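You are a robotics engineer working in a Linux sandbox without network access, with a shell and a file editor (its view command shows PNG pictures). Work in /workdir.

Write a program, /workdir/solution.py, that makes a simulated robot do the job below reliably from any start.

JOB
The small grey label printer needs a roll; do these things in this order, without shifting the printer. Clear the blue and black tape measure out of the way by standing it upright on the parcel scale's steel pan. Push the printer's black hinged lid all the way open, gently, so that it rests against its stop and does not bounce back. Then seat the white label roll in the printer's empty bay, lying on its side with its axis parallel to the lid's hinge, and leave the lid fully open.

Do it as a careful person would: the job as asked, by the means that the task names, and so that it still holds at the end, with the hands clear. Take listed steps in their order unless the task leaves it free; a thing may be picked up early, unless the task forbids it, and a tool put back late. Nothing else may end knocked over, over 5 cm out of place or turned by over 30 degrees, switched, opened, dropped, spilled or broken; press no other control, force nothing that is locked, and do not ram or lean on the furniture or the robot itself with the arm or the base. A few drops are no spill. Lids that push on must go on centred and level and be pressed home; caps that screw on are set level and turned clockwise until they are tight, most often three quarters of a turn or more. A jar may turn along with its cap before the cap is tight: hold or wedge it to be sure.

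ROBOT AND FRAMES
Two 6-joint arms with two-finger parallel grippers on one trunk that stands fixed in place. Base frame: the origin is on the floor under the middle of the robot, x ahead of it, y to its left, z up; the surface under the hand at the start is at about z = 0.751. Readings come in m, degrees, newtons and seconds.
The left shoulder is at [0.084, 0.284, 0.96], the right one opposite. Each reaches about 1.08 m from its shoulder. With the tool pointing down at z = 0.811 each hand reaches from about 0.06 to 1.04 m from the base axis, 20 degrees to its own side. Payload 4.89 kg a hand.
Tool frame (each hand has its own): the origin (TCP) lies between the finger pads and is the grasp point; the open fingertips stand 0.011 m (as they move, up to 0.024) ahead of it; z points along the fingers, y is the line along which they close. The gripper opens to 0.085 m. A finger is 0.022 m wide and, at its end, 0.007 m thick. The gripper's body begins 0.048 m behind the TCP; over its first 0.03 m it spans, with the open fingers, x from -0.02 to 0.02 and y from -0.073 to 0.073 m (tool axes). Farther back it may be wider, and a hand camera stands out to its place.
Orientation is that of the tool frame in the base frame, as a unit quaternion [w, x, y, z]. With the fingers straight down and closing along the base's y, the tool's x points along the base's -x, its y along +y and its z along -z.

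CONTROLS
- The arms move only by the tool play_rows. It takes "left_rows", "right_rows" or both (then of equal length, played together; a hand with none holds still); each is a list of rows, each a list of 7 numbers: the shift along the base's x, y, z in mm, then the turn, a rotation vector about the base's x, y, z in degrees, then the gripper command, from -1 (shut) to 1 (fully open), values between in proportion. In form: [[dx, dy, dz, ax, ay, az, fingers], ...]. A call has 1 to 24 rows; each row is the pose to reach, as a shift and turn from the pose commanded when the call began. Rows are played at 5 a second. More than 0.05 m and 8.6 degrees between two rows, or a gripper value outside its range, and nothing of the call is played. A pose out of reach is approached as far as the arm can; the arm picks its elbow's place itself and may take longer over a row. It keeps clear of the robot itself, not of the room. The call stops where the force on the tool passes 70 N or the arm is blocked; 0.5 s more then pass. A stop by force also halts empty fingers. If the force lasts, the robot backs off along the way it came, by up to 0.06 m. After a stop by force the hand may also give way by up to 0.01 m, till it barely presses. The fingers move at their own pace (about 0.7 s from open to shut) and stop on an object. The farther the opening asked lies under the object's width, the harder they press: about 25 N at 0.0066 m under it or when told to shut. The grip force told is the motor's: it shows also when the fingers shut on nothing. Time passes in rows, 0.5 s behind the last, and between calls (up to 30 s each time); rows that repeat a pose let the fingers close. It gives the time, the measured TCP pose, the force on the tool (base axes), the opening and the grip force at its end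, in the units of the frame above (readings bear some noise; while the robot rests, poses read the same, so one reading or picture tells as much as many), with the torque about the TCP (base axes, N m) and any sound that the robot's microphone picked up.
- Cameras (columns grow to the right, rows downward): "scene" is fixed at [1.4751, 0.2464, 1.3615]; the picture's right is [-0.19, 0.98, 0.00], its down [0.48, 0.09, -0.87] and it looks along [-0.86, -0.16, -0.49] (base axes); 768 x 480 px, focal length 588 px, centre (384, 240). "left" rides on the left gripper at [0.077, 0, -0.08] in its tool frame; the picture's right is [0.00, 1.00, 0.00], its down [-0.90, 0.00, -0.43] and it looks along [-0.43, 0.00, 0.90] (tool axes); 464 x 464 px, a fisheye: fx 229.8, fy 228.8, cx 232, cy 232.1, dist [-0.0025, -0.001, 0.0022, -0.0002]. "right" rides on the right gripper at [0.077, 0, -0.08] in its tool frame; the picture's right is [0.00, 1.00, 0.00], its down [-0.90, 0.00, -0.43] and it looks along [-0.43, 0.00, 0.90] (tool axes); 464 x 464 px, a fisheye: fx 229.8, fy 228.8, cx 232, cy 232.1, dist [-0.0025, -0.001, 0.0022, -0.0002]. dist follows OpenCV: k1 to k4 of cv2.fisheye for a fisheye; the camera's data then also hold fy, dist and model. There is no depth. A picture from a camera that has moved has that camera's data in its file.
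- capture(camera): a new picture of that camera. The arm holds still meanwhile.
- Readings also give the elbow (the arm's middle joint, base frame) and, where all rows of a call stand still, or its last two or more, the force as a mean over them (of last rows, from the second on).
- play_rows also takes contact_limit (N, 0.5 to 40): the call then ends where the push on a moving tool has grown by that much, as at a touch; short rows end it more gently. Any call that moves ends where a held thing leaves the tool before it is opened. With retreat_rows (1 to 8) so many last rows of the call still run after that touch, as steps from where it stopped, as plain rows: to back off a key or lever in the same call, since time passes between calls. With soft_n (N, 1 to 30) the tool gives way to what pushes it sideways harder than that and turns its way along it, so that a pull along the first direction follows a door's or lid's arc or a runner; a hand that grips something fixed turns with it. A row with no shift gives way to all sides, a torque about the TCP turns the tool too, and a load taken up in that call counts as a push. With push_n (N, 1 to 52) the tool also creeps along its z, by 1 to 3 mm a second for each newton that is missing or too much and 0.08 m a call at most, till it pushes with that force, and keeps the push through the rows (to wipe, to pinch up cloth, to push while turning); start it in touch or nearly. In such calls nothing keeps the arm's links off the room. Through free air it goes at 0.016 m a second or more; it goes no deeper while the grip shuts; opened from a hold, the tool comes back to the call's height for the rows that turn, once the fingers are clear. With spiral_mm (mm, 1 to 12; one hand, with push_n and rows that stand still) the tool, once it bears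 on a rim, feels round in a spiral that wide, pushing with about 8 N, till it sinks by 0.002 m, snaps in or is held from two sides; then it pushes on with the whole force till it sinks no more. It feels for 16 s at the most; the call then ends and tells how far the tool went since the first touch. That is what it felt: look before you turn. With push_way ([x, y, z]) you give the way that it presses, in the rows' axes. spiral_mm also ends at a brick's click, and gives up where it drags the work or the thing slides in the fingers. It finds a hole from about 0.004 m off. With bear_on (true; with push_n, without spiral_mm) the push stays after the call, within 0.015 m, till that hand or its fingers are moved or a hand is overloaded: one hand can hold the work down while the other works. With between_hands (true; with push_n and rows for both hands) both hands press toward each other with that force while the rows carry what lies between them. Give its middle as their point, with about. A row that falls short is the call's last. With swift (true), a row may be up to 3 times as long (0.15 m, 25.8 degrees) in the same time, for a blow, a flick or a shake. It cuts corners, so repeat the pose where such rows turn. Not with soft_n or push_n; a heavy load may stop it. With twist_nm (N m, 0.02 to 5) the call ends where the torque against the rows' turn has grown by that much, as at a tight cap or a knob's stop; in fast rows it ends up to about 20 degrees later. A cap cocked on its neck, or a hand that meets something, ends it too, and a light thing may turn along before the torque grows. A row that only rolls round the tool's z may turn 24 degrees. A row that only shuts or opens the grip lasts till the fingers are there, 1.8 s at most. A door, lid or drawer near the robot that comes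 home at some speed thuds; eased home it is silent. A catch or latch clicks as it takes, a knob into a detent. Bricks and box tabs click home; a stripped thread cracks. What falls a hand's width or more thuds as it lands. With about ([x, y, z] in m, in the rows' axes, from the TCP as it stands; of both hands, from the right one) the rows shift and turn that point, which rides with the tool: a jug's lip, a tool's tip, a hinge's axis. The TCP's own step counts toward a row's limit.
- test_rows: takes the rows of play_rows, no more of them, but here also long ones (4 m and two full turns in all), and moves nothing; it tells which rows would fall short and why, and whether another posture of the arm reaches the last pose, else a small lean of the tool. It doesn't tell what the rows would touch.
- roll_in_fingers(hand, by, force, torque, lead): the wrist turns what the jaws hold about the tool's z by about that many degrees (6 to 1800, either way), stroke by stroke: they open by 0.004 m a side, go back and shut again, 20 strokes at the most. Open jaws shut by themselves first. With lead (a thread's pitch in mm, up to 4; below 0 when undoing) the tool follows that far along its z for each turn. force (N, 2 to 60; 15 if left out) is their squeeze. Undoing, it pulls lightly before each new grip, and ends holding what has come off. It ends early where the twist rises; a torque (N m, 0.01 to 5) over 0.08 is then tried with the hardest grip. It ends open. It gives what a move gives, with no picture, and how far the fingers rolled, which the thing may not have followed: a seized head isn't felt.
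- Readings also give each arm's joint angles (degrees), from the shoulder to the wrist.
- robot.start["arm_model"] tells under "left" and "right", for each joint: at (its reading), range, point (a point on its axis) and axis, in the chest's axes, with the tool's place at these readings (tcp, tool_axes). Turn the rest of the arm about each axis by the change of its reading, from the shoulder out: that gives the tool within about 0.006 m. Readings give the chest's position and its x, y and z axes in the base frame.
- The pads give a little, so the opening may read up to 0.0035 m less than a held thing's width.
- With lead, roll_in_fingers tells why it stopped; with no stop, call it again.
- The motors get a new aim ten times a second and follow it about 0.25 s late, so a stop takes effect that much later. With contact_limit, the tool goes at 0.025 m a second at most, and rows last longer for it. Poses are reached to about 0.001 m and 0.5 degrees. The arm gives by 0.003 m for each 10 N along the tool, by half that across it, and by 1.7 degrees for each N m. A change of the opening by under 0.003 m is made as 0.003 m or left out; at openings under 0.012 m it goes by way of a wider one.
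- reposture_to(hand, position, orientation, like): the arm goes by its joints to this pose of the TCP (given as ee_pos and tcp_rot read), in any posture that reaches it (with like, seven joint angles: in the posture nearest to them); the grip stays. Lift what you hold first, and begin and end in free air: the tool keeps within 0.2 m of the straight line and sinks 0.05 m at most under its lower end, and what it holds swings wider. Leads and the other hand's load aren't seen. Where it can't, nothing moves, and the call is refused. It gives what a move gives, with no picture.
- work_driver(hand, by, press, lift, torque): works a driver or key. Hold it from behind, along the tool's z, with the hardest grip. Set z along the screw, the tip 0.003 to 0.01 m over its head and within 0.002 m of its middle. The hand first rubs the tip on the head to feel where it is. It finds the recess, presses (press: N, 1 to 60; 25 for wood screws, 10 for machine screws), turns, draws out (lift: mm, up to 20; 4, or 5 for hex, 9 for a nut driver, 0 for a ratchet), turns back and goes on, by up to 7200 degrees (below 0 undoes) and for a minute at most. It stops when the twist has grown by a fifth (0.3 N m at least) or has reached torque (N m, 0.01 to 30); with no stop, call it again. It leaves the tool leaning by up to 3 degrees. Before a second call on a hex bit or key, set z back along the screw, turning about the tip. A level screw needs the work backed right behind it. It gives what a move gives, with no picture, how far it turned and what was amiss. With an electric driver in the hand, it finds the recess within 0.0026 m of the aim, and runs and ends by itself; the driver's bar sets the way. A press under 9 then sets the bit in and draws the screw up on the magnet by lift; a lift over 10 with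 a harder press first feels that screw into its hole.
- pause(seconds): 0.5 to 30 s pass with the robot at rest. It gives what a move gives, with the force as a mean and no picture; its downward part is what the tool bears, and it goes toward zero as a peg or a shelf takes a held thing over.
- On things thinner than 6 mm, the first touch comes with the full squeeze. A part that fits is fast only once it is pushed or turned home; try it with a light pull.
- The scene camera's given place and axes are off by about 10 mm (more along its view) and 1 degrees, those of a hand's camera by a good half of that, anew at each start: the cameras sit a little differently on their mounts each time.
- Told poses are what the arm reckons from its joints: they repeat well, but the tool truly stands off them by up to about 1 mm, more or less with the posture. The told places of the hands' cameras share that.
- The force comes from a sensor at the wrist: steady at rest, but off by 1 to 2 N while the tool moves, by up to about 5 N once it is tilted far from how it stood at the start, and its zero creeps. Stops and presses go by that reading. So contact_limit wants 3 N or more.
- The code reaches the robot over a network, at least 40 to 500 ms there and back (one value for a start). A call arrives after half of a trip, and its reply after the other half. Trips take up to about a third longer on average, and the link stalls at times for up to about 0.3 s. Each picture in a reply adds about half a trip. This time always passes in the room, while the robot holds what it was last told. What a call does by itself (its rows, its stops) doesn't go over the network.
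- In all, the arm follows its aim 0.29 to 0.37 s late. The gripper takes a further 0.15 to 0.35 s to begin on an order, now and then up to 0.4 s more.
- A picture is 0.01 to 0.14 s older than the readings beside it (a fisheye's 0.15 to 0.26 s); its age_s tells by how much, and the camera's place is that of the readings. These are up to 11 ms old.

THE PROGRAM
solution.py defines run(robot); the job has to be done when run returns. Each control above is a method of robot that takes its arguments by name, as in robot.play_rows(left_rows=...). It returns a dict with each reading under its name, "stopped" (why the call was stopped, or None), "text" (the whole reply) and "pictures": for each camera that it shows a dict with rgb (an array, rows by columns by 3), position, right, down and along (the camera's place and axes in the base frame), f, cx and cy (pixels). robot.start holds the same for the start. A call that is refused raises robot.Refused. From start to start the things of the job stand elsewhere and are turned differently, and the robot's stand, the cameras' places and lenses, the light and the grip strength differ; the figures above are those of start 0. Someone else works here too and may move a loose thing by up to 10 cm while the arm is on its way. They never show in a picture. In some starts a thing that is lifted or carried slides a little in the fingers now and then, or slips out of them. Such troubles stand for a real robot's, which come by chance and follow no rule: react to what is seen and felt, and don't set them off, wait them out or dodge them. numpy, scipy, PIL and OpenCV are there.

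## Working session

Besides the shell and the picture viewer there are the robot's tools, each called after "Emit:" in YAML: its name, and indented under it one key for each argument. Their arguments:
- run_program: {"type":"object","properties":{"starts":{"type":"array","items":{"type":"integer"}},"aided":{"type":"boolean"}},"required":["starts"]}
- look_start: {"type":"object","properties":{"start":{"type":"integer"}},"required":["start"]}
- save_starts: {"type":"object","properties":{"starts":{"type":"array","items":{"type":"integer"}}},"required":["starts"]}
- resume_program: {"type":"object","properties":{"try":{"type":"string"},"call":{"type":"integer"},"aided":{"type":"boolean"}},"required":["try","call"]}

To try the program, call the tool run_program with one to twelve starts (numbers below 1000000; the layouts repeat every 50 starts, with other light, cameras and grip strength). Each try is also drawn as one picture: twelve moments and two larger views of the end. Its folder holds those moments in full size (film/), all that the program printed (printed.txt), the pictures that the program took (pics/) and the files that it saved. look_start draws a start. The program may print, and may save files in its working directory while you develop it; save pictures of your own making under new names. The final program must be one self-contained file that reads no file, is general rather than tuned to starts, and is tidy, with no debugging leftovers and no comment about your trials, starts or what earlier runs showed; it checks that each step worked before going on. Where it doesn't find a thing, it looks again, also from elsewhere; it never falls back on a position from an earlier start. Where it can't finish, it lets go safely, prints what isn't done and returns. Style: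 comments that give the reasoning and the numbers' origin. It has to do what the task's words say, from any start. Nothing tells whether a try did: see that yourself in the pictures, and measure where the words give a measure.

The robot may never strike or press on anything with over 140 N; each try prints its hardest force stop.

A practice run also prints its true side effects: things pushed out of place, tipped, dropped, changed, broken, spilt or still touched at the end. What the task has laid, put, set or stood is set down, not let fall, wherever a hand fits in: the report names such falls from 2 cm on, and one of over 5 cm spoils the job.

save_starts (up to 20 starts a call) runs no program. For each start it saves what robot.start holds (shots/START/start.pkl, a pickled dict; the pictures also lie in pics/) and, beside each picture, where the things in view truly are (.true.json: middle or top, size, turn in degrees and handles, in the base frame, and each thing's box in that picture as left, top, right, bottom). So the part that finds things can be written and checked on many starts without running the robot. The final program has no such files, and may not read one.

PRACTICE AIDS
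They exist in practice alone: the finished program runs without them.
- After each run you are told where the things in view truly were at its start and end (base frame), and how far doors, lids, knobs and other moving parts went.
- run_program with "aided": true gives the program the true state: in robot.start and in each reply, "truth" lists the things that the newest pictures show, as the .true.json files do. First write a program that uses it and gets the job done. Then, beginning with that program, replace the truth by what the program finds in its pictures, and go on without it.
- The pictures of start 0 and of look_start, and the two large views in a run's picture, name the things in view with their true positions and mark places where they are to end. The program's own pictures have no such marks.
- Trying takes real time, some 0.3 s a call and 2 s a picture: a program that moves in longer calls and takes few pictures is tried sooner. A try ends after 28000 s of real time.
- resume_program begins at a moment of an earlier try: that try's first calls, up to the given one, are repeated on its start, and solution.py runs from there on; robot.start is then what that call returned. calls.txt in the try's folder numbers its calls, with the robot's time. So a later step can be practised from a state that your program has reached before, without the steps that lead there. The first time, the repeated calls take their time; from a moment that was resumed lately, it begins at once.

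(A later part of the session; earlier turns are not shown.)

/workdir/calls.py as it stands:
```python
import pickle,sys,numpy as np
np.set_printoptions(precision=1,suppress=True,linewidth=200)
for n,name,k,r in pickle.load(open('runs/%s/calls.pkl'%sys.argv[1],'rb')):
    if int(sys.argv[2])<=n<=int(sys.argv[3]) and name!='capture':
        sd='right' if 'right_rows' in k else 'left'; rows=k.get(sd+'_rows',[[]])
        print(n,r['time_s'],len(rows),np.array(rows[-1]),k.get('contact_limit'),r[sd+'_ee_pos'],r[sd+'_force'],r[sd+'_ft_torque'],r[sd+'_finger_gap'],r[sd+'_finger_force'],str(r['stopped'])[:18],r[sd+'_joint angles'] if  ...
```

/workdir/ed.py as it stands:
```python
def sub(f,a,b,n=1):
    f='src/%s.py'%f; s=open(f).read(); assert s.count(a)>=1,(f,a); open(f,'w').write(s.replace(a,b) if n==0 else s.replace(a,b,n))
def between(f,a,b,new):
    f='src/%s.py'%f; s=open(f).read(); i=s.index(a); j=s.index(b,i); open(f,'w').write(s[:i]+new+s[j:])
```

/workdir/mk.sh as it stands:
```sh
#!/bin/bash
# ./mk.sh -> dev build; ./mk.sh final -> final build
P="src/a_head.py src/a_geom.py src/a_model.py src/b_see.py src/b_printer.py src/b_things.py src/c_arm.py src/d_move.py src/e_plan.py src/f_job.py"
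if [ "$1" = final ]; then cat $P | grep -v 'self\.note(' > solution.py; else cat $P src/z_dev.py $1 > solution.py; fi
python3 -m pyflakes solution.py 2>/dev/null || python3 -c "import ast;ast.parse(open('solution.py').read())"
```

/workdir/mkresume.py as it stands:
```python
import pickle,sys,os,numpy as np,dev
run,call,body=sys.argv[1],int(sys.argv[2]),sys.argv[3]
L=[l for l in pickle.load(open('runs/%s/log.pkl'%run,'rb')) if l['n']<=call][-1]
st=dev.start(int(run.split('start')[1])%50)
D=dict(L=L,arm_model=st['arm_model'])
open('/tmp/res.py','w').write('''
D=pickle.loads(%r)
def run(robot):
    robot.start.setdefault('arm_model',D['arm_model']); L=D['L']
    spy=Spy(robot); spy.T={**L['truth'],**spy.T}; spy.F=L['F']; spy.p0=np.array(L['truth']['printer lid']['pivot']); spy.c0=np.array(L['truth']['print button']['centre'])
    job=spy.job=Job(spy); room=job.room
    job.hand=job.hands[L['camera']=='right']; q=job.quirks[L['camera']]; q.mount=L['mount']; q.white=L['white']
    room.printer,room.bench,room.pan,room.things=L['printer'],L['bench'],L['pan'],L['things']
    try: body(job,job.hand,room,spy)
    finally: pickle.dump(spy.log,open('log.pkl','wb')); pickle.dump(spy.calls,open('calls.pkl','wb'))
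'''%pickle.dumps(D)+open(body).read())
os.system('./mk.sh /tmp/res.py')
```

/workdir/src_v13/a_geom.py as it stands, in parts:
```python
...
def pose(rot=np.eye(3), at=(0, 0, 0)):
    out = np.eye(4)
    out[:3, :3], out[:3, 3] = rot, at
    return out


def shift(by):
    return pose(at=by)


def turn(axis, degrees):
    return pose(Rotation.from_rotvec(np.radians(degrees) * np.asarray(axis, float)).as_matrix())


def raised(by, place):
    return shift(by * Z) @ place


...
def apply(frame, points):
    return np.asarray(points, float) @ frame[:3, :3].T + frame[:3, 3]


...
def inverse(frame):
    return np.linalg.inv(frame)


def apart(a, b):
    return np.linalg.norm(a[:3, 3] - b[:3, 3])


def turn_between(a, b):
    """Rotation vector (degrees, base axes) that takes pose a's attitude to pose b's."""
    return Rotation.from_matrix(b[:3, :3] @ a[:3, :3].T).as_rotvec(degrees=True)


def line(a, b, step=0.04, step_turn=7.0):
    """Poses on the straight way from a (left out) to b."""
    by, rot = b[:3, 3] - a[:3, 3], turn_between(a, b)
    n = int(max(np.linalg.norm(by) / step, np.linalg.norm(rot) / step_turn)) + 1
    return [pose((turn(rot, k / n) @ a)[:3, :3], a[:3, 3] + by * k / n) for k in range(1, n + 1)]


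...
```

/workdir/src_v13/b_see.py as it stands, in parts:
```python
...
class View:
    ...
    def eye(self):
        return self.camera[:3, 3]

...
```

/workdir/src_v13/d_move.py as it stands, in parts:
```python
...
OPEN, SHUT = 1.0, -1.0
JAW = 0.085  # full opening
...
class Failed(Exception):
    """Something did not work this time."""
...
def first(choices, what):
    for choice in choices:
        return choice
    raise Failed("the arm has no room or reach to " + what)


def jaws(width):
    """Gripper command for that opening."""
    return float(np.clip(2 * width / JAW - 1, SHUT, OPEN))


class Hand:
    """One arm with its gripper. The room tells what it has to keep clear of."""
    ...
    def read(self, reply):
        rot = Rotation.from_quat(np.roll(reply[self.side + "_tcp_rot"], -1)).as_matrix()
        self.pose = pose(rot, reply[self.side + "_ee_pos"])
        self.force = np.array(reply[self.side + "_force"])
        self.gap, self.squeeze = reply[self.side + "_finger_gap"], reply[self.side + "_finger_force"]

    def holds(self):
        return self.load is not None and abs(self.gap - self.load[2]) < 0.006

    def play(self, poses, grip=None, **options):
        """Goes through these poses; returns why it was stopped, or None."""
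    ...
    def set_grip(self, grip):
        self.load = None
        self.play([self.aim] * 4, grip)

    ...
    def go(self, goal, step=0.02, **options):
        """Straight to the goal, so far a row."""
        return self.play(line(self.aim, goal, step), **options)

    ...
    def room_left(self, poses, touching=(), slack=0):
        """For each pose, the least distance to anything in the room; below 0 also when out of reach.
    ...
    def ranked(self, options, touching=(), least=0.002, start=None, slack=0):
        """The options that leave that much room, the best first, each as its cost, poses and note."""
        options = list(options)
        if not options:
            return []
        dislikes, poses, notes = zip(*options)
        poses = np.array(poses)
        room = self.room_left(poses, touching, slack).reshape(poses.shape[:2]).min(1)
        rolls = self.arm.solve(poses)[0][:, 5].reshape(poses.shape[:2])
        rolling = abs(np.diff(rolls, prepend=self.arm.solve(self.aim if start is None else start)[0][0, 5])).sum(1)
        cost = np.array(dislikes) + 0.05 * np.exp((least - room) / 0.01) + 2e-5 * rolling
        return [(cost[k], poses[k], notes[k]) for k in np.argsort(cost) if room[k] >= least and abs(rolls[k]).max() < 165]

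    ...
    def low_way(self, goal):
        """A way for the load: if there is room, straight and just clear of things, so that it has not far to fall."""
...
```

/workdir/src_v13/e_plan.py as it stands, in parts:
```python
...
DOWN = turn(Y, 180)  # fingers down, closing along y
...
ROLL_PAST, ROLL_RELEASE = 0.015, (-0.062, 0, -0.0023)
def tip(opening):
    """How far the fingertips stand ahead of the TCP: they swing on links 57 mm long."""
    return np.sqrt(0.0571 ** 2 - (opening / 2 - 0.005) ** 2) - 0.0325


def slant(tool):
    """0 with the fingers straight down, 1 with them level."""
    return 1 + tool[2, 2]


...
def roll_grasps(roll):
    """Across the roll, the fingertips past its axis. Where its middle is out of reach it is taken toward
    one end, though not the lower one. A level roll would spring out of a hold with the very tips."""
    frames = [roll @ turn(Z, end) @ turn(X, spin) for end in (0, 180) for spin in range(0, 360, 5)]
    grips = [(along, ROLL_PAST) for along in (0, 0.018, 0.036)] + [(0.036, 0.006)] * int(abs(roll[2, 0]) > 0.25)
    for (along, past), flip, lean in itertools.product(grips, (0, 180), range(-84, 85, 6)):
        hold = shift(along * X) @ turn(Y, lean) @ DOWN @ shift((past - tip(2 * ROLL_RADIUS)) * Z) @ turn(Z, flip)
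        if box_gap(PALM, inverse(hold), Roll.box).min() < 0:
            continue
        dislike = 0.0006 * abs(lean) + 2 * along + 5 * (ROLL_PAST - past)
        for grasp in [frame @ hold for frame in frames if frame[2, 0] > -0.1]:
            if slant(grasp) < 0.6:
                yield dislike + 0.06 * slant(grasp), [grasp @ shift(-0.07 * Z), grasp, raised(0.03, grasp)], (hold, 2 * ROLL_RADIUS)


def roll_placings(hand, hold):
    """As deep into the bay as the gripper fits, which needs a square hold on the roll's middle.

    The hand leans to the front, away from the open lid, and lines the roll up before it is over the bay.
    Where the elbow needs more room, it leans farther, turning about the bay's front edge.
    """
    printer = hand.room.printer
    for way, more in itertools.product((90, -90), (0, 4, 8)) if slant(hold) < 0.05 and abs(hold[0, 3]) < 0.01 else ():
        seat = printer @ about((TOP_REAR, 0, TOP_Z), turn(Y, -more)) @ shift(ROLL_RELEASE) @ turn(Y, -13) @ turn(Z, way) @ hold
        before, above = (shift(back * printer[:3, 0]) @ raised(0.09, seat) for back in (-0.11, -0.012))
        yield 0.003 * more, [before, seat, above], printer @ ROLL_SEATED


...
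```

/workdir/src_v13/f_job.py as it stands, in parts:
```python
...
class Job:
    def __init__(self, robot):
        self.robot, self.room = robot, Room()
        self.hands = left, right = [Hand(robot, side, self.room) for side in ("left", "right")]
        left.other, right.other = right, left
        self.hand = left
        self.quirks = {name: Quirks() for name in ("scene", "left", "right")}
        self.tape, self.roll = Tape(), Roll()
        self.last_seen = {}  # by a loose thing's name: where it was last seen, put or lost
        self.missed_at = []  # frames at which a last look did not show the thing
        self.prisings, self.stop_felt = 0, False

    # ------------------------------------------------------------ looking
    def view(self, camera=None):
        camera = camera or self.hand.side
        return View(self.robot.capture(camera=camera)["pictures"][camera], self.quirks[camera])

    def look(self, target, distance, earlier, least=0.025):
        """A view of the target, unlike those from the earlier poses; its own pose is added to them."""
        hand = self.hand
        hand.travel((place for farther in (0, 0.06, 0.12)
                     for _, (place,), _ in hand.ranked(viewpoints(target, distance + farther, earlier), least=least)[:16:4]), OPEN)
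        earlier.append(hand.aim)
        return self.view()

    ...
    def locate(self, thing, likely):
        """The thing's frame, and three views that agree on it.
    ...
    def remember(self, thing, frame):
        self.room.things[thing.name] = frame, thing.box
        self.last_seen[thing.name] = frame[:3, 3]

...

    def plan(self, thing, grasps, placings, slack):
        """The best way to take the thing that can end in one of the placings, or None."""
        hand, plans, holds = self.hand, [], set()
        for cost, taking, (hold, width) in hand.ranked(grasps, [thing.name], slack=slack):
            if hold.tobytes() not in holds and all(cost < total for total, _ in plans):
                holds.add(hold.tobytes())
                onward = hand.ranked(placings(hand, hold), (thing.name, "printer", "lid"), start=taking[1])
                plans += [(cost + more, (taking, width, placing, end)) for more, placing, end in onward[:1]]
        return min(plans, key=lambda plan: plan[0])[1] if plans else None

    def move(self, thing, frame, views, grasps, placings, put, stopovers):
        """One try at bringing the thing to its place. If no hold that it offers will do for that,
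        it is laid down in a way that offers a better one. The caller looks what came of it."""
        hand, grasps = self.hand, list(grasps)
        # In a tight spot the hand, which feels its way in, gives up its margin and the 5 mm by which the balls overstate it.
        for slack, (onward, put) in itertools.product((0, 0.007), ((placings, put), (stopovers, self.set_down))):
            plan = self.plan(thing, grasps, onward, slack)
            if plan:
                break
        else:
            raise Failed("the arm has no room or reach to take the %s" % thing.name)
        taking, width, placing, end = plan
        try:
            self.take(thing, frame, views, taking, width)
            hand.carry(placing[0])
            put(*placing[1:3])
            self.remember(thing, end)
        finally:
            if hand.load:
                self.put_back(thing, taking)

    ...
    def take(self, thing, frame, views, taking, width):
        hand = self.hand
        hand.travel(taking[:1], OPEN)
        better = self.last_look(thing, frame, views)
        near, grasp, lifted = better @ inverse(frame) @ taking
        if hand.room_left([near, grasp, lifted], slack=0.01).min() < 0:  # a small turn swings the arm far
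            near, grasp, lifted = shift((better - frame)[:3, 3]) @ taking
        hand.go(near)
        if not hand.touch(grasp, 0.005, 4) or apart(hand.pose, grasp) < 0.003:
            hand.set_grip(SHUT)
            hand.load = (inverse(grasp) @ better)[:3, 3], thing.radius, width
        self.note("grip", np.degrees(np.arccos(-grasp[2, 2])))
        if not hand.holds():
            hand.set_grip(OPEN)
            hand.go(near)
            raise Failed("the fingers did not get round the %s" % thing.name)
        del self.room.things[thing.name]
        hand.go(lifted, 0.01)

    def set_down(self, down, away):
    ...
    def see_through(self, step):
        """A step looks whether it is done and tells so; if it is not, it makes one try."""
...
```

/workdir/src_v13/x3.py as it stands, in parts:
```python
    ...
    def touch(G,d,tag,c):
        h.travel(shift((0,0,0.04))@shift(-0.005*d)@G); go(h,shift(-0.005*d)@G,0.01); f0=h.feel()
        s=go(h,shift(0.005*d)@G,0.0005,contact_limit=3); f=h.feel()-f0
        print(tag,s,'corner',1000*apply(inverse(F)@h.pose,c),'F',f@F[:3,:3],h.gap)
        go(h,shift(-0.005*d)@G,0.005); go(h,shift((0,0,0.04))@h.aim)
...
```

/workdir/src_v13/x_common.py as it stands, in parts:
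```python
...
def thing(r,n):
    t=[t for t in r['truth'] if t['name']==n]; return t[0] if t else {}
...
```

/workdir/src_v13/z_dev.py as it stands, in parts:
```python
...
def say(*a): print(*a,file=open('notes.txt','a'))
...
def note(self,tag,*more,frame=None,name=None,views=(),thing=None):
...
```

```bash
cd /workdir && cat runs/078_start31002/notes.txt | cut -c1-220; python3 calls.py 078_start31002 20 28
```

```text
#2 0s check err at rib [-1.4 -0.9 -0. ] 0.33 lid 99.6 60 100.5
#5 0s check err at rib [-1.4 -0.9 -0. ] 0.33 lid 99.6 58 100.5
#9 0s check err at rib [-1.4 -0.9 -0. ] 0.33 lid 99.6 60 100.0
#9 0s bay NONE 0
#11 0s check err at rib [-1.4 -0.9 -0. ] 0.33 lid 99.6 58 100.0
#13 0s glimpse roll at [-0.273 -0.1   -0.075] up [0. 0. 1.] merit [1.16] err [ 1.6 -0.6 -0. ] 0.4 tilt 114
#19 0s found roll at [-0.273 -0.101 -0.075] up [0. 0. 1.] merit [1.1  1.06 1.23] err [ 1.7  0.4 -0. ] -0.2 tilt 114
grasp at [-0.29  -0.102 -0.077] z [ 0.5  -0.56 -0.66] y [ 0.    0.77 -0.64] in roll [-0.017 -0.001 -0.002] room [ 0.034  -0.0037  0.0015]
#21 0s near roll at [-0.273 -0.1   -0.075] up [0. 0. 1.] merit [1.26] err [ 1.5  0.2 -0. ] -0.8 tilt 114
#24 370s grip lid 99.6 [ 0. -1.  0.] [1. 2. 0.] F [ 1.7 -0.5  1.9] gap 0.0853 48.4392
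#26 373s TROUBLE the fingers did not get round the roll lid 99.6 [ 0. -1.  0.] [1. 2. 0.] F [ 1.5 -0.1 -0.1] gap 0.0853
#28 0s check err at rib [-1.4 -0.9 -0. ] 0.33 lid 99.6 60 101.0
#31 0s check err at rib [-1.4 -0.9 -0. ] 0.33 lid 99.6 58 100.5
#35 0s check err at rib [-1.4 -0.9 -0. ] 0.33 lid 99.6 60 99.5
#35 0s bay NONE 0
#37 0s check err at rib [-1.4 -0.9 -0. ] 0.33 lid 99.6 60 100.0
#39 0s glimpse roll at [-0.272 -0.1   -0.075] up [0. 0. 1.] merit [1.21] err [ 1.2 -0.3 -0. ] 0.6 tilt 114
#44 0s found roll at [-0.273 -0.101 -0.075] up [0. 0. 1.] merit [1.18 1.28 1.48] err [ 1.4  0.4 -0. ] 0.5 tilt 114
grasp at [-0.289 -0.102 -0.077] z [ 0.51 -0.55 -0.66] y [ 0.01 -0.77  0.64] in roll [ 0.017  0.001 -0.002] room [ 0.0341 -0.0036  0.0015]
#46 0s near roll at [-0.272 -0.101 -0.075] up [0. 0. 1.] merit [0.97] err [ 1.2  0.5 -0. ] 0.5 tilt 114
#49 438s grip lid 99.6 [ 0. -1.  0.] [1. 2. 0.] F [2.9 0.7 2.7] gap 0.0853 48.4392
#51 441s TROUBLE the fingers did not get round the roll lid 99.6 [ 0. -1.  0.] [1. 2. 0.] F [1.8 0.5 1.5] gap 0.0853
#53 0s check err at rib [-1.4 -0.9 -0. ] 0.33 lid 99.6 58 100.5
#56 0s check err at rib [-1.4 -0.9 -0. ] 0.33 lid 99.6 60 100.5
#58 0s check err at rib [-1.4 -0.9 -0. ] 0.33 lid 99.6 60 101.0
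#58 0s bay NONE 0
#60 0s check err at rib [-1.4 -0.9 -0. ] 0.33 lid 99.6 59 100.0
#62 0s glimpse roll at [-0.272 -0.1   -0.075] up [0. 0. 1.] merit [1.17] err [ 1.3 -0.4 -0. ] 0.6 tilt 113
#67 0s found roll at [-0.272 -0.101 -0.075] up [0. 0. 1.] merit [1.11 1.24 1.48] err [ 1.5  0.7 -0. ] 0.3 tilt 113
grasp at [-0.288 -0.103 -0.077] z [ 0.51 -0.55 -0.66] y [ 0.02 -0.77  0.64] in roll [-0.017 -0.001 -0.002] room [ 0.0345 -0.0031  0.0017]
#69 0s near roll at [-0.271 -0.101 -0.075] up [0. 0. 1.] merit [0.93] err [ 0.9  0.8 -0. ] 0.4 tilt 113
#72 500s grip lid 99.6 [ 0. -1.  0.] [1. 2. 0.] F [2.2 0.1 2.4] gap 0.0853 48.4392
#74 503s TROUBLE the fingers did not get round the roll lid 99.6 [ 0. -1.  0.] [1. 2. 0.] F [2.1 0.3 0.3] gap 0.0853
#74 503s end lid 99.6 [ 0. -1.  0.] [1. 2. 0.] F [2.1 0.3 0.3] gap 0.0853
20 363.4 18 [ 13.6  51.2 -81.3 -55.3  15.6  20.5   1. ] None [0.5895, 0.1127, 0.8349] [1.4, -0.5, 1.2] [0.16, 0.2, -0.03] 0.0853 0.0 None 
22 364.6 1 [ 0.7 -0.3 -0.1  0.1  0.4  0.   1. ] None [0.5904, 0.1121, 0.8345] [1.1, 0.0, 0.7] [0.08, 0.15, -0.06] 0.0853 0.1 None 
23 368.4 15 [ 33.5 -40.3 -46.4   0.    0.   -0.    1. ] 4.0 [0.6215, 0.0752, 0.7921] [2.4, 0.5, 2.8] [0.08, 0.14, -0.17] 0.0853 0.1 stopped in row 15  
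24 370.0 6 [ 2.2 -3.1 -3.7 -0.4 -0.2 -0.   1. ] 4.5 [0.6213, 0.0748, 0.7918] [1.7, -0.6, 1.9] [0.08, 0.17, -0.11] 0.0853 0.0 stopped in row 5 ( 
25 371.5 4 [0. 0. 0. 0. 0. 0. 1.] None [0.6212, 0.0754, 0.7917] [2.1, 0.4, 3.2] [0.18, 0.16, -0.09] 0.0853 0.0 None 
26 373.0 4 [-31.1  37.6  43.   -0.5  -0.    0.    1. ] None [0.5899, 0.113, 0.8347] [1.5, -0.2, -0.1] [0.04, 0.1, -0.07] 0.0853 0.1 None 
27 378.8 22 [236.2  23.6 218.2  49.9  23.2  -3.8   1. ] None [0.8266, 0.1366, 1.0525] [0.6, -0.4, -0.2] [0.06, 0.1, 0.04] 0.0853 0.1 None 
```

```bash
cd /workdir && cat > /tmp/body.py <<'EOF'

def body(job,hand,room,spy):
    job.stop_felt=True
    roll,views=job.locate(job.roll,apply(room.bench,(-0.5,-0.2,-0.03)))
    job.move(job.roll,roll,views,roll_grasps(roll),roll_stopovers,job.set_down,roll_stopovers)
    for soft in (1,0):
      for along in (0,0.018,0.036):
        for past in (0.008,0.004,0.0,-0.005):
            job.view(); t=spy.T['label roll']; roll=shift(t['centre'])@turn(Z,t['yaw'])
            opts=[]
            for end,flip in itertools.product((0,180),(0,180)):
                g=roll@turn(Z,end)@shift(along*X)@DOWN@shift((past-tip(0.08))*Z)@turn(Z,flip)
                opts.append((np.linalg.norm(turn_between(hand.aim,g)),g))
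            g=min(opts,key=lambda o:o[0])[1]
            hand.go(raised(0.06,g)); hand.go(g,0.01); hand.set_grip(jaws(0.076) if soft else SHUT); hand.play([g]*3)
            g0,f0=hand.gap,hand.squeeze
            hand.go(raised(0.012,g),0.01); hand.play([raised(0.012,g)]*10); job.view(); t=spy.T['label roll']
            say('soft',soft,'along',along,'past',past,'gap',g0,f0,'->',hand.gap,hand.squeeze,'roll moved',((t['centre']-roll[:3,3])*1000).round(0))
            hand.go(g,0.01); hand.set_grip(OPEN); hand.go(raised(0.06,g))
EOF
python3 mkresume.py 077_start31002 86 /tmp/body.py
```

```text
(no output)
```

Emit:
resume_program:
  try: "077_start31002"
  call: 86
  aided: true

```text
start 31002: the program ran to its end; ended at 634 s after 282 calls; force stops 0; side effects: none; picture: runs/079_start31002/film.png
truly, at the start (base frame, m): tape measure middle [0.857, 0.166, 0.905], turned -92.0 degrees; scale platter top [0.791, -0.162, 0.808], turned -92.0 degrees; printer lid middle [0.856, 0.166, 0.866], turned to -0.0 degrees (shut 0.0, open 100.0); label roll middle [0.502, -0.071, 0.787], turned -41.0 degrees; bench lamp switch middle [0.491, 0.417, 1.141], turned to 8.0 degrees (shut -8.0, open 8.0); daylight lamp box middle [0.493, -0.361, 0.86], turned -92.0 degrees; print button middle [0.744, 0.215, 0.875], slid to -0.0 (shut 0.0, open 0.003); short carton flap middle [0.742, -0.426, 1.045], turned to 120.0 degrees (shut 0.0, open 120.0); cleaning rag middle [0.362, 0.305, 0.749], its own corners [[0.224, 0.356, 0.748], [0.226, 0.353, 0.75], [0.484, 0.379, 0.75], [0.484, 0.381, 0.748]], 52% lying open
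truly, at the end (base frame, m): tape measure middle [0.785, -0.157, 0.842], turned -150.0 degrees; scale platter top [0.791, -0.162, 0.808], turned -92.0 degrees; printer lid middle [0.929, 0.165, 0.926], turned to 100.0 degrees (shut 0.0, open 100.0); label roll middle [0.352, -0.026, 0.787], turned -45.0 degrees; tare button middle [0.625, -0.218, 0.796], slid to -0.0 (shut 0.0, open 0.003); long carton flap middle [0.584, -0.685, 1.049], turned to 120.0 degrees (shut 0.0, open 120.0); daylight lamp box middle [0.493, -0.361, 0.86], turned -92.0 degrees; scale switch middle [0.623, -0.283, 0.796], turned to 8.0 degrees (shut -8.0, open 8.0); cleaning rag middle [0.362, 0.305, 0.749], its own corners [[0.224, 0.356, 0.748], [0.226, 0.353, 0.75], [0.484, 0.379, 0.75], [0.484, 0.381, 0.748]], 52% lying open; short carton flap middle [0.742, -0.426, 1.045], turned to 120.0 degrees (shut 0.0, open 120.0); daylight lamp box middle [0.486, -0.496, 0.86], turned -87.0 degrees; printer switch middle [0.742, 0.125, 0.875], turned to -8.0 degrees (shut -8.0, open 8.0); daylight lamp box middle [0.484, -0.631, 0.86], turned -96.0 degrees; parcel scale middle [0.761, -0.161, 0.779], turned -92.0 degrees
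truly, parts that move: printer lid turns from 0 (shut) to 100 (open) degrees: -0 at the start, -0 to 100 on the way, 100 at the end; bench lamp switch turns from -8 (shut) to 8 (open) degrees: 8 at the start, 8 to 8 on the way, 8 at the end; print button slides from 0 (shut) to 3 (open) mm: -0 at the start, -0 to -0 on the way, -0 at the end; short carton flap turns from 0 (shut) to 120 (open) degrees: 120 at the start, 120 to 120 on the way, 120 at the end; long carton flap turns from 0 (shut) to 120 (open) degrees: 120 at the start, 120 to 120 on the way, 120 at the end; printer switch turns from -8 (shut) to 8 (open) degrees: -8 at the start, -8 to -8 on the way, -8 at the end; tare button slides from 0 (shut) to 3 (open) mm: -0 at the start, -0 to -0 on the way, -0 at the end; long carton flap turns from 0 (shut) to 120 (open) degrees: 120 at the start, 120 to 120 on the way, 120 at the end
```

```bash
cd /workdir && cat runs/079_start31002/notes.txt | cut -c1-160
```

```text
#2 0s glimpse roll at [-0.408 -0.249 -0.078] up [0. 0. 1.] merit [1.74] err [-1.2 -0.8 -0. ] -0.6 tilt 0
#7 0s found roll at [-0.407 -0.248 -0.078] up [0. 0. 1.] merit [1.71 1.89 1.54] err [-1.6 -0.1 -0. ] -0.2 tilt 0
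#9 0s near roll at [-0.407 -0.248 -0.078] up [0. 0. 1.] merit [2.03] err [-1.1 -0.1 -0. ] -0.1 tilt 0
#12 257s grip lid 100.0 [0. 0. 0.] [0. 0. 0.] F [ 0.7 -0.2  0.6] gap 0.0796 0.0
#16 272s down lid 100.0 [0. 0. 0.] [0. 0. 0.] F [ 0.5  0.  -2.7] gap 0.0796 0.0002
soft 1 along 0 past 0.008 gap 0.0796 17.6 -> 0.0796 17.7 roll moved [-1.  0. 11.]
soft 1 along 0 past 0.004 gap 0.0796 17.1 -> 0.0796 17.4 roll moved [-1.  0. 13.]
soft 1 along 0 past 0.0 gap 0.0792 18.0 -> 0.0792 17.7 roll moved [ 0.  0. 12.]
soft 1 along 0 past -0.005 gap 0.0788 17.2 -> 0.0788 17.6 roll moved [-1.  0. 12.]
soft 1 along 0.018 past 0.008 gap 0.0792 17.5 -> 0.0788 17.7 roll moved [ 0. -1.  0.]
soft 1 along 0.018 past 0.004 gap 0.0792 17.5 -> 0.0792 17.6 roll moved [ 0.  0. 12.]
soft 1 along 0.018 past 0.0 gap 0.0792 17.6 -> 0.0792 18.6 roll moved [ 0.  0. 12.]
soft 1 along 0.018 past -0.005 gap 0.0788 17.6 -> 0.0788 17.7 roll moved [-1.  0. 12.]
soft 1 along 0.036 past 0.008 gap 0.0792 17.5 -> 0.0792 17.1 roll moved [ 0.  0. 11.]
soft 1 along 0.036 past 0.004 gap 0.0792 17.8 -> 0.0792 17.2 roll moved [ 0.  0. 12.]
soft 1 along 0.036 past 0.0 gap 0.0796 17.7 -> 0.0792 17.6 roll moved [0. 0. 9.]
soft 1 along 0.036 past -0.005 gap 0.0788 17.7 -> 0.0785 16.5 roll moved [0. 0. 6.]
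soft 0 along 0 past 0.008 gap 0.0792 44.4 -> 0.0792 43.7 roll moved [ 0.  0. 12.]
soft 0 along 0 past 0.004 gap 0.0792 45.0 -> 0.0792 44.7 roll moved [-1.  0. 12.]
soft 0 along 0 past 0.0 gap 0.0792 44.9 -> 0.0792 44.7 roll moved [ 0.  0. 12.]
soft 0 along 0 past -0.005 gap 0.0788 44.1 -> 0.0724 43.9 roll moved [0. 0. 0.]
soft 0 along 0.018 past 0.008 gap 0.0792 44.3 -> 0.0792 44.6 roll moved [-1.  0. 11.]
soft 0 along 0.018 past 0.004 gap 0.0792 44.6 -> 0.0792 44.0 roll moved [ 0.  0. 12.]
soft 0 along 0.018 past 0.0 gap 0.0792 44.4 -> 0.0792 44.7 roll moved [ 0.  0. 12.]
soft 0 along 0.018 past -0.005 gap 0.0788 45.3 -> 0.0785 44.7 roll moved [ 0.  0. 12.]
soft 0 along 0.036 past 0.008 gap 0.0792 44.5 -> 0.0792 44.1 roll moved [ 0.  0. 12.]
soft 0 along 0.036 past 0.004 gap 0.0796 45.1 -> 0.0796 44.0 roll moved [ 0.  0. 11.]
soft 0 along 0.036 past 0.0 gap 0.0796 44.6 -> 0.0796 44.3 roll moved [ 0.  0. 12.]
soft 0 along 0.036 past -0.005 gap 0.0788 43.7 -> 0.0788 44.8 roll moved [ 0.  0. 12.]
```

```bash
cd /workdir && cat > e_tmp.py <<'EOF'
from ed import *
sub('e_plan', '''    """Across the roll, the fingertips past its axis. Where its middle is out of reach it is taken toward
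    one end, though not the lower one. A level roll would spring out of a hold with the very tips."""
    frames = [roll @ turn(Z, end) @ turn(X, spin) for end in (0, 180) for spin in range(0, 360, 5)]
    grips = [(along, ROLL_PAST) for along in (0, 0.018, 0.036)] + [(0.036, 0.006)] * int(abs(roll[2, 0]) > 0.25)
    for (along, past), flip, lean in itertools.product(grips, (0, 180), range(-84, 85, 6)):
''', '''    """Across the roll, the fingertips past its axis. Where it lies wedged or its middle is out of reach,
    it is taken with the very tips or toward one end, though not the lower one."""
    frames = [roll @ turn(Z, end) @ turn(X, spin) for end in (0, 180) for spin in range(0, 360, 5)]
    for along, past, flip, lean in itertools.product((0, 0.018, 0.036), (ROLL_PAST, 0.005), (0, 180), range(-84, 85, 6)):
''')
sub('e_plan', "if slant(hold) < 0.05 and abs(hold[0, 3]) < 0.01 else ():", "if slant(hold) < 0.05 and apart(hold, np.eye(4)) < 0.004 else ():")
sub('e_plan', "which needs a square hold on the roll's middle.", "which needs a full, square hold on the roll's middle.")
sub('d_move', "        room = self.room_left(poses, touching, slack).reshape(poses.shape[:2]).min(1)\n",
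"""        batches = np.array_split(poses, 1 + len(poses) // 500)  # to spare memory
        room = np.concatenate([self.room_left(batch, touching, slack) for batch in batches]).reshape(poses.shape[:2]).min(1)
""")
sub('f_job', '''        if not hand.touch(grasp, 0.005, 4) or apart(hand.pose, grasp) < 0.003:
            hand.set_grip(SHUT)
            hand.load = (inverse(grasp) @ better)[:3, 3], thing.radius, width
''', '''        if hand.touch(grasp, 0.005, 4):
            hand.go(hand.aim @ shift((tip(JAW) - tip(width)) * Z))  # the fingertips come forward as they shut
        if apart(hand.aim, grasp) < 0.016:  # so far past its middle does a full hold reach
            hand.set_grip(SHUT)
            hand.load = (inverse(hand.aim) @ better)[:3, 3], thing.radius, width
''')
sub('f_job', '''        self.note("grip", np.degrees(np.arccos(-grasp[2, 2])))
        if not hand.holds():
''', '''        self.note("grip", np.degrees(np.arccos(-grasp[2, 2])), apart(hand.aim, grasp), (inverse(better) @ grasp)[:3, 3])
        if not hand.holds():
            self.vain_grasps.append(grasp)
''')
sub('f_job', "        hand.go(lifted, 0.01)\n", "        hand.go(hand.aim @ inverse(grasp) @ lifted, 0.01)\n")
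sub('f_job', '''        self.prisings, self.stop_felt = 0, False
''', '''        self.vain_grasps = []  # tool poses at which the fingers got no hold
        self.prisings, self.stop_felt = 0, False
''')
sub('f_job', '''    def plan(self, thing, grasps, placings, slack):
''', '''    def worth_trying(self, grasp):
        """Not where the fingertips have twice come in vain: something unforeseen is in the way there."""
        return sum(apart(grasp, vain) < 0.007 and abs(grasp[:3, 1] @ vain[:3, 1]) > 0.98 for vain in self.vain_grasps) < 2

    def plan(self, thing, grasps, placings, slack):
''')
sub('f_job', "        hand, grasps = self.hand, list(grasps)\n", "        hand = self.hand\n        grasps = [(dislike, poses, note) for dislike, poses, note in grasps if self.worth_trying(poses[1])]\n")
EOF
python3 e_tmp.py; cat > /tmp/body.py <<'EOF'

_take=Job.take
def take(self,thing,frame,views,taking,width):
    g=inverse(self.room.printer)@taking[1]; say('grasp at',g[:3,3].round(3),'z',g[:3,2].round(2),'y',g[:3,1].round(2),'in roll',(inverse(frame)@taking[1])[:3,3].round(3),'room',self.hand.room_left(taking,[thing.name]).round(4))
    _take(self,thing,frame,views,taking,width)
Job.take=take
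def body(job,hand,room,spy):
    job.stop_felt=True
    room.things.pop('roll',None); job.remember(job.roll,shift(hand.pose[:3,3]*(1,1,0)+0.8*Z))
    try: job.see_through(job.seat_roll)
    except Stuck as e: print('stuck',e)
    job.note('end')
TRIES=8
EOF
cp /tmp/body.py src/y3.py; python3 mkresume.py 077_start31002 92 /tmp/body.py
```

```text
(no output)
```

Emit:
resume_program:
  try: "076_start31002"
  call: 114
  aided: true

```text
start 31002: the program ran to its end; ended at 552 s after 81 calls; force stops 0; side effects: none; picture: runs/080_start31002/film.png
truly, at the start (base frame, m): tape measure middle [0.857, 0.166, 0.905], turned -92.0 degrees; scale platter top [0.791, -0.162, 0.808], turned -92.0 degrees; printer lid middle [0.856, 0.166, 0.866], turned to -0.0 degrees (shut 0.0, open 100.0); label roll middle [0.502, -0.071, 0.787], turned -41.0 degrees; bench lamp switch middle [0.491, 0.417, 1.141], turned to 8.0 degrees (shut -8.0, open 8.0); daylight lamp box middle [0.493, -0.361, 0.86], turned -92.0 degrees; print button middle [0.744, 0.215, 0.875], slid to -0.0 (shut 0.0, open 0.003); short carton flap middle [0.742, -0.426, 1.045], turned to 120.0 degrees (shut 0.0, open 120.0); cleaning rag middle [0.362, 0.305, 0.749], its own corners [[0.224, 0.356, 0.748], [0.226, 0.353, 0.75], [0.484, 0.379, 0.75], [0.484, 0.381, 0.748]], 52% lying open
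truly, at the end (base frame, m): tape measure middle [0.785, -0.157, 0.842], turned -150.0 degrees; scale platter top [0.791, -0.162, 0.808], turned -92.0 degrees; printer lid middle [0.929, 0.164, 0.926], turned to 99.6 degrees (shut 0.0, open 100.0); label roll middle [0.852, 0.164, 0.806], turned -92.0 degrees; printer switch middle [0.741, 0.126, 0.875], turned to -8.0 degrees (shut -8.0, open 8.0); print button middle [0.745, 0.216, 0.875], slid to -0.0 (shut 0.0, open 0.003); label printer middle [0.774, 0.17, 0.811], turned -92.0 degrees; long carton flap middle [0.584, -0.685, 1.049], turned to 120.0 degrees (shut 0.0, open 120.0); label printer plug middle [0.806, 0.406, 0.82], turned -2.0 degrees; label printer cord middle [0.82, 0.316, 0.758]; short carton flap middle [0.742, -0.426, 1.045], turned to 120.0 degrees (shut 0.0, open 120.0); daylight lamp box middle [0.486, -0.496, 0.86], turned -87.0 degrees; daylight lamp box middle [0.484, -0.631, 0.86], turned -96.0 degrees; daylight lamp box middle [0.493, -0.361, 0.86], turned -92.0 degrees; parcel scale middle [0.761, -0.161, 0.779], turned -92.0 degrees
truly, parts that move: printer lid turns from 0 (shut) to 100 (open) degrees: -0 at the start, -0 to 99.6 on the way, 99.6 at the end; bench lamp switch turns from -8 (shut) to 8 (open) degrees: 8 at the start, 8 to 8 on the way, 8 at the end; print button slides from 0 (shut) to 3 (open) mm: -0 at the start, -0 to -0 on the way, -0 at the end; short carton flap turns from 0 (shut) to 120 (open) degrees: 120 at the start, 120 to 120 on the way, 120 at the end; printer switch turns from -8 (shut) to 8 (open) degrees: -8 at the start, -8 to -8 on the way, -8 at the end; long carton flap turns from 0 (shut) to 120 (open) degrees: 120 at the start, 120 to 120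 on the way, 120 at the end; tare button slides from 0 (shut) to 3 (open) mm: -0 at the start, -0 to -0 on the way, -0 at the end; scale switch turns from -8 (shut) to 8 (open) degrees: 8 at the start, 8 to 8 on the way, 8 at the end
```

```bash
cd /workdir && grep -v "check err\|glimpse" runs/080_start31002/notes.txt | cut -c1-200
```

```text
#9 0s bay NONE 0
#19 0s found roll at [-0.273 -0.101 -0.075] up [0. 0. 1.] merit [1.08 1.02 1.25] err [ 1.5  0.4 -0. ] -0.0 tilt 114
grasp at [-0.311 -0.096 -0.069] z [ 0.31 -0.61 -0.73] y [ 0.    0.77 -0.64] in roll [-0.038  0.005  0.006] room [0.0415 0.0047 0.005 ]
#21 0s near roll at [-0.273 -0.101 -0.075] up [0. 0. 1.] merit [1.2] err [ 1.4  0.8 -0. ] -1.1 tilt 114
#24 371s grip lid 99.6 [ 0. -1.  0.] [1. 2. 0.] F [1.2 1.2 2.1] gap 0.0799 43.2349 0.0 [-0.0384  0.0039  0.0055]
#28 400s down lid 99.6 [ 0. -1.  0.] [1. 2. 0.] F [ 0.8  0.3 -2.5] gap 0.0796 0.0036
#40 0s found roll at [-0.383  0.017 -0.076] up [-0. -1.  1.] merit [1.66 1.38 1.65] err [1.7 2.1 0.4] -0.8 tilt 67
grasp at [-0.383  0.016 -0.078] z [ 0.08 -0.35 -0.93] y [ 0.47  0.84 -0.28] in roll [-0.     0.002 -0.001] room [0.0153 0.0121 0.0302]
#42 0s near roll at [-0.382  0.018 -0.075] up [-0. -1.  1.] merit [1.94] err [1.7 1.2 0.8] 0.1 tilt 67
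#45 443s grip lid 99.6 [ 0. -1.  0.] [1. 2. 0.] F [-0.7  1.   2.3] gap 0.0796 21.3175 0.0 [-0.0005  0.0021 -0.001 ]
   #47 ['heard: thud', 'stopped in row 14 (left hand): the held thing left the tool']
#49 464s TROUBLE the load has slipped out of the fingers lid 99.6 [ 0. -1.  0.] [1. 2. 0.] F [ 2.3  0.7 -0.5] gap 0.0853
#59 0s found roll at [-0.41  -0.086 -0.078] up [0. 0. 1.] merit [1.16 1.79 1.51] err [ 1.8 -0.6 -0. ] -0.1 tilt 119
grasp at [-0.409 -0.086 -0.08 ] z [ 0.19  0.08 -0.98] y [ 0.41 -0.91  0.  ] in roll [-0.     0.    -0.002] room [0.0721 0.0191 0.048 ]
#61 0s near roll at [-0.409 -0.086 -0.078] up [0. 0. 1.] merit [1.97] err [ 0.9 -0.5 -0. ] -0.1 tilt 119
#64 504s grip lid 99.6 [ 0. -1.  0.] [1. 2. 0.] F [-0.   0.4  1.2] gap 0.0796 12.0 0.0 [-0.0005  0.     -0.0023]
#66 510s SAG lid 99.6 [ 0. -1.  0.] [1. 2. 0.] F [-1.  -0.3 -0.7] gap 0.0781
#71 533s seat lid 99.6 [ 0. -1.  0.] [1. 2. 0.] F [ 1.2  0.3 -3.2] gap 0.077 0.0001
#81 0s bay roll at [-0.066  0.    -0.059] up [0. 0. 1.] merit [1.48 0.57 1.28] err [-1.9 -1.5 -0. ] -0.0 tilt 141 1
#81 0s end lid 99.6 [ 0. -1.  0.] [1. 2. 0.] F [ 1.4 -0.6 -0.4] gap 0.0853
```

```bash
cd /workdir && cat > src/x17.py <<'EOF'

_take=Job.take; _lower=Job.lower_into_bay
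def take(self,thing,frame,views,taking,width):
    if thing.name=='roll':
        if not hasattr(self,'home'): self.home=frame; self.drops=0; self.dice=np.random.default_rng(int(abs(frame[0,3])*1e7))
        self.hold=inverse(frame)@taking[1]; self.axis=(inverse(taking[1])@frame)[:3,0]
    _take(self,thing,frame,views,taking,width)
Job.take=take
def lower(self,seat,above): _lower(self,seat,above)
_carry=Hand.carry; JOB=[]
_move=Job.move
def move(self,thing,*a):
    JOB[:]=[self]; return _move(self,thing,*a)
Job.move=move
def carry(hand,goal):
    job=JOB[0]; P=inverse(job.room.printer)
    u,v,z=(P@goal)[:3,3]
    if hand.load[1]>0.06 and job.drops<4 and abs(u+0.172)<0.02 and abs(v)<0.02:
        job.drops+=1
        if apart(hand.aim,job.home)>0.12:
            opts=[]
            for yaw in range(0,360,15):
                g=pose((turn(Z,yaw)@goal)[:3,:3],job.home[:3,3]+0.04*Z)
                opts.append((0.1*(1-abs((g[:3,:3]@job.axis)@job.home[:3,0])),[g,goal],None))
            _carry(hand,first(hand.ranked(opts),'go home')[1][0])
        way=[hand.aim,*hand.low_way(goal)]; way=[p for a,b in zip(way,way[1:]) for p in line(a,b,0.008)]
        ok=[k for k,p in enumerate(way) if (P@p)[0,3]>-0.385 and (P@p)[0,3]<-0.19] or range(len(way))
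        k=job.dice.choice(ok); hand.play(way[:k+1])
        say('#0 0s DROP at',apply(P@hand.pose,hand.load[0]).round(3),((P@hand.pose)[:3,:3]@job.axis).round(2))
        load=hand.load; hand.set_grip(jaws(0.083)); hand.set_grip(SHUT); hand.load=load
        raise Failed('dropped')
    _carry(hand,goal)
Hand.carry=carry
TRIES=22
EOF
./mk.sh src/x17.py; cat > drops.py <<'EOF'
import sys,glob,re
for d in sorted(glob.glob('runs/%s_*'%sys.argv[1]),key=lambda d:int(d.split('start')[1])):
    out=[]; on=False
    for l in open(d+'/notes.txt'):
        l=re.sub(r'\s+',' ',l).strip()
        if 'DROP' in l: on=True; out.append('\n   D'+l.split('DROP at')[1].split(']')[0]+']')
        elif not on: continue
        elif ' found ' in l or (' bay ' in l and 'NONE' not in l): out.append('none' if 'NONE' in l else '@'+l.split(' at ')[1].split(']')[0]+']'+('' if 'roll' in l else l.split(' up ')[1].split(']')[0].replace('.','').replace('-0','0')+']'))
        elif 'TROUBLE' in l and 'dropped' not in l: out.append('!'+l.split('TROUBLE ')[1][:22]+l.split(' ')[0])
        elif ' down ' in l: out.append('down')
        elif ' seat ' in l: out.append('seat')
        elif ' end ' in l: out.append('END '+l.split(' end ')[1].split('F')[0])
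    print(d,repr(open(d+'/printed.txt').read()[-150:]),*out)
EOF
```

```text
(no output)
```

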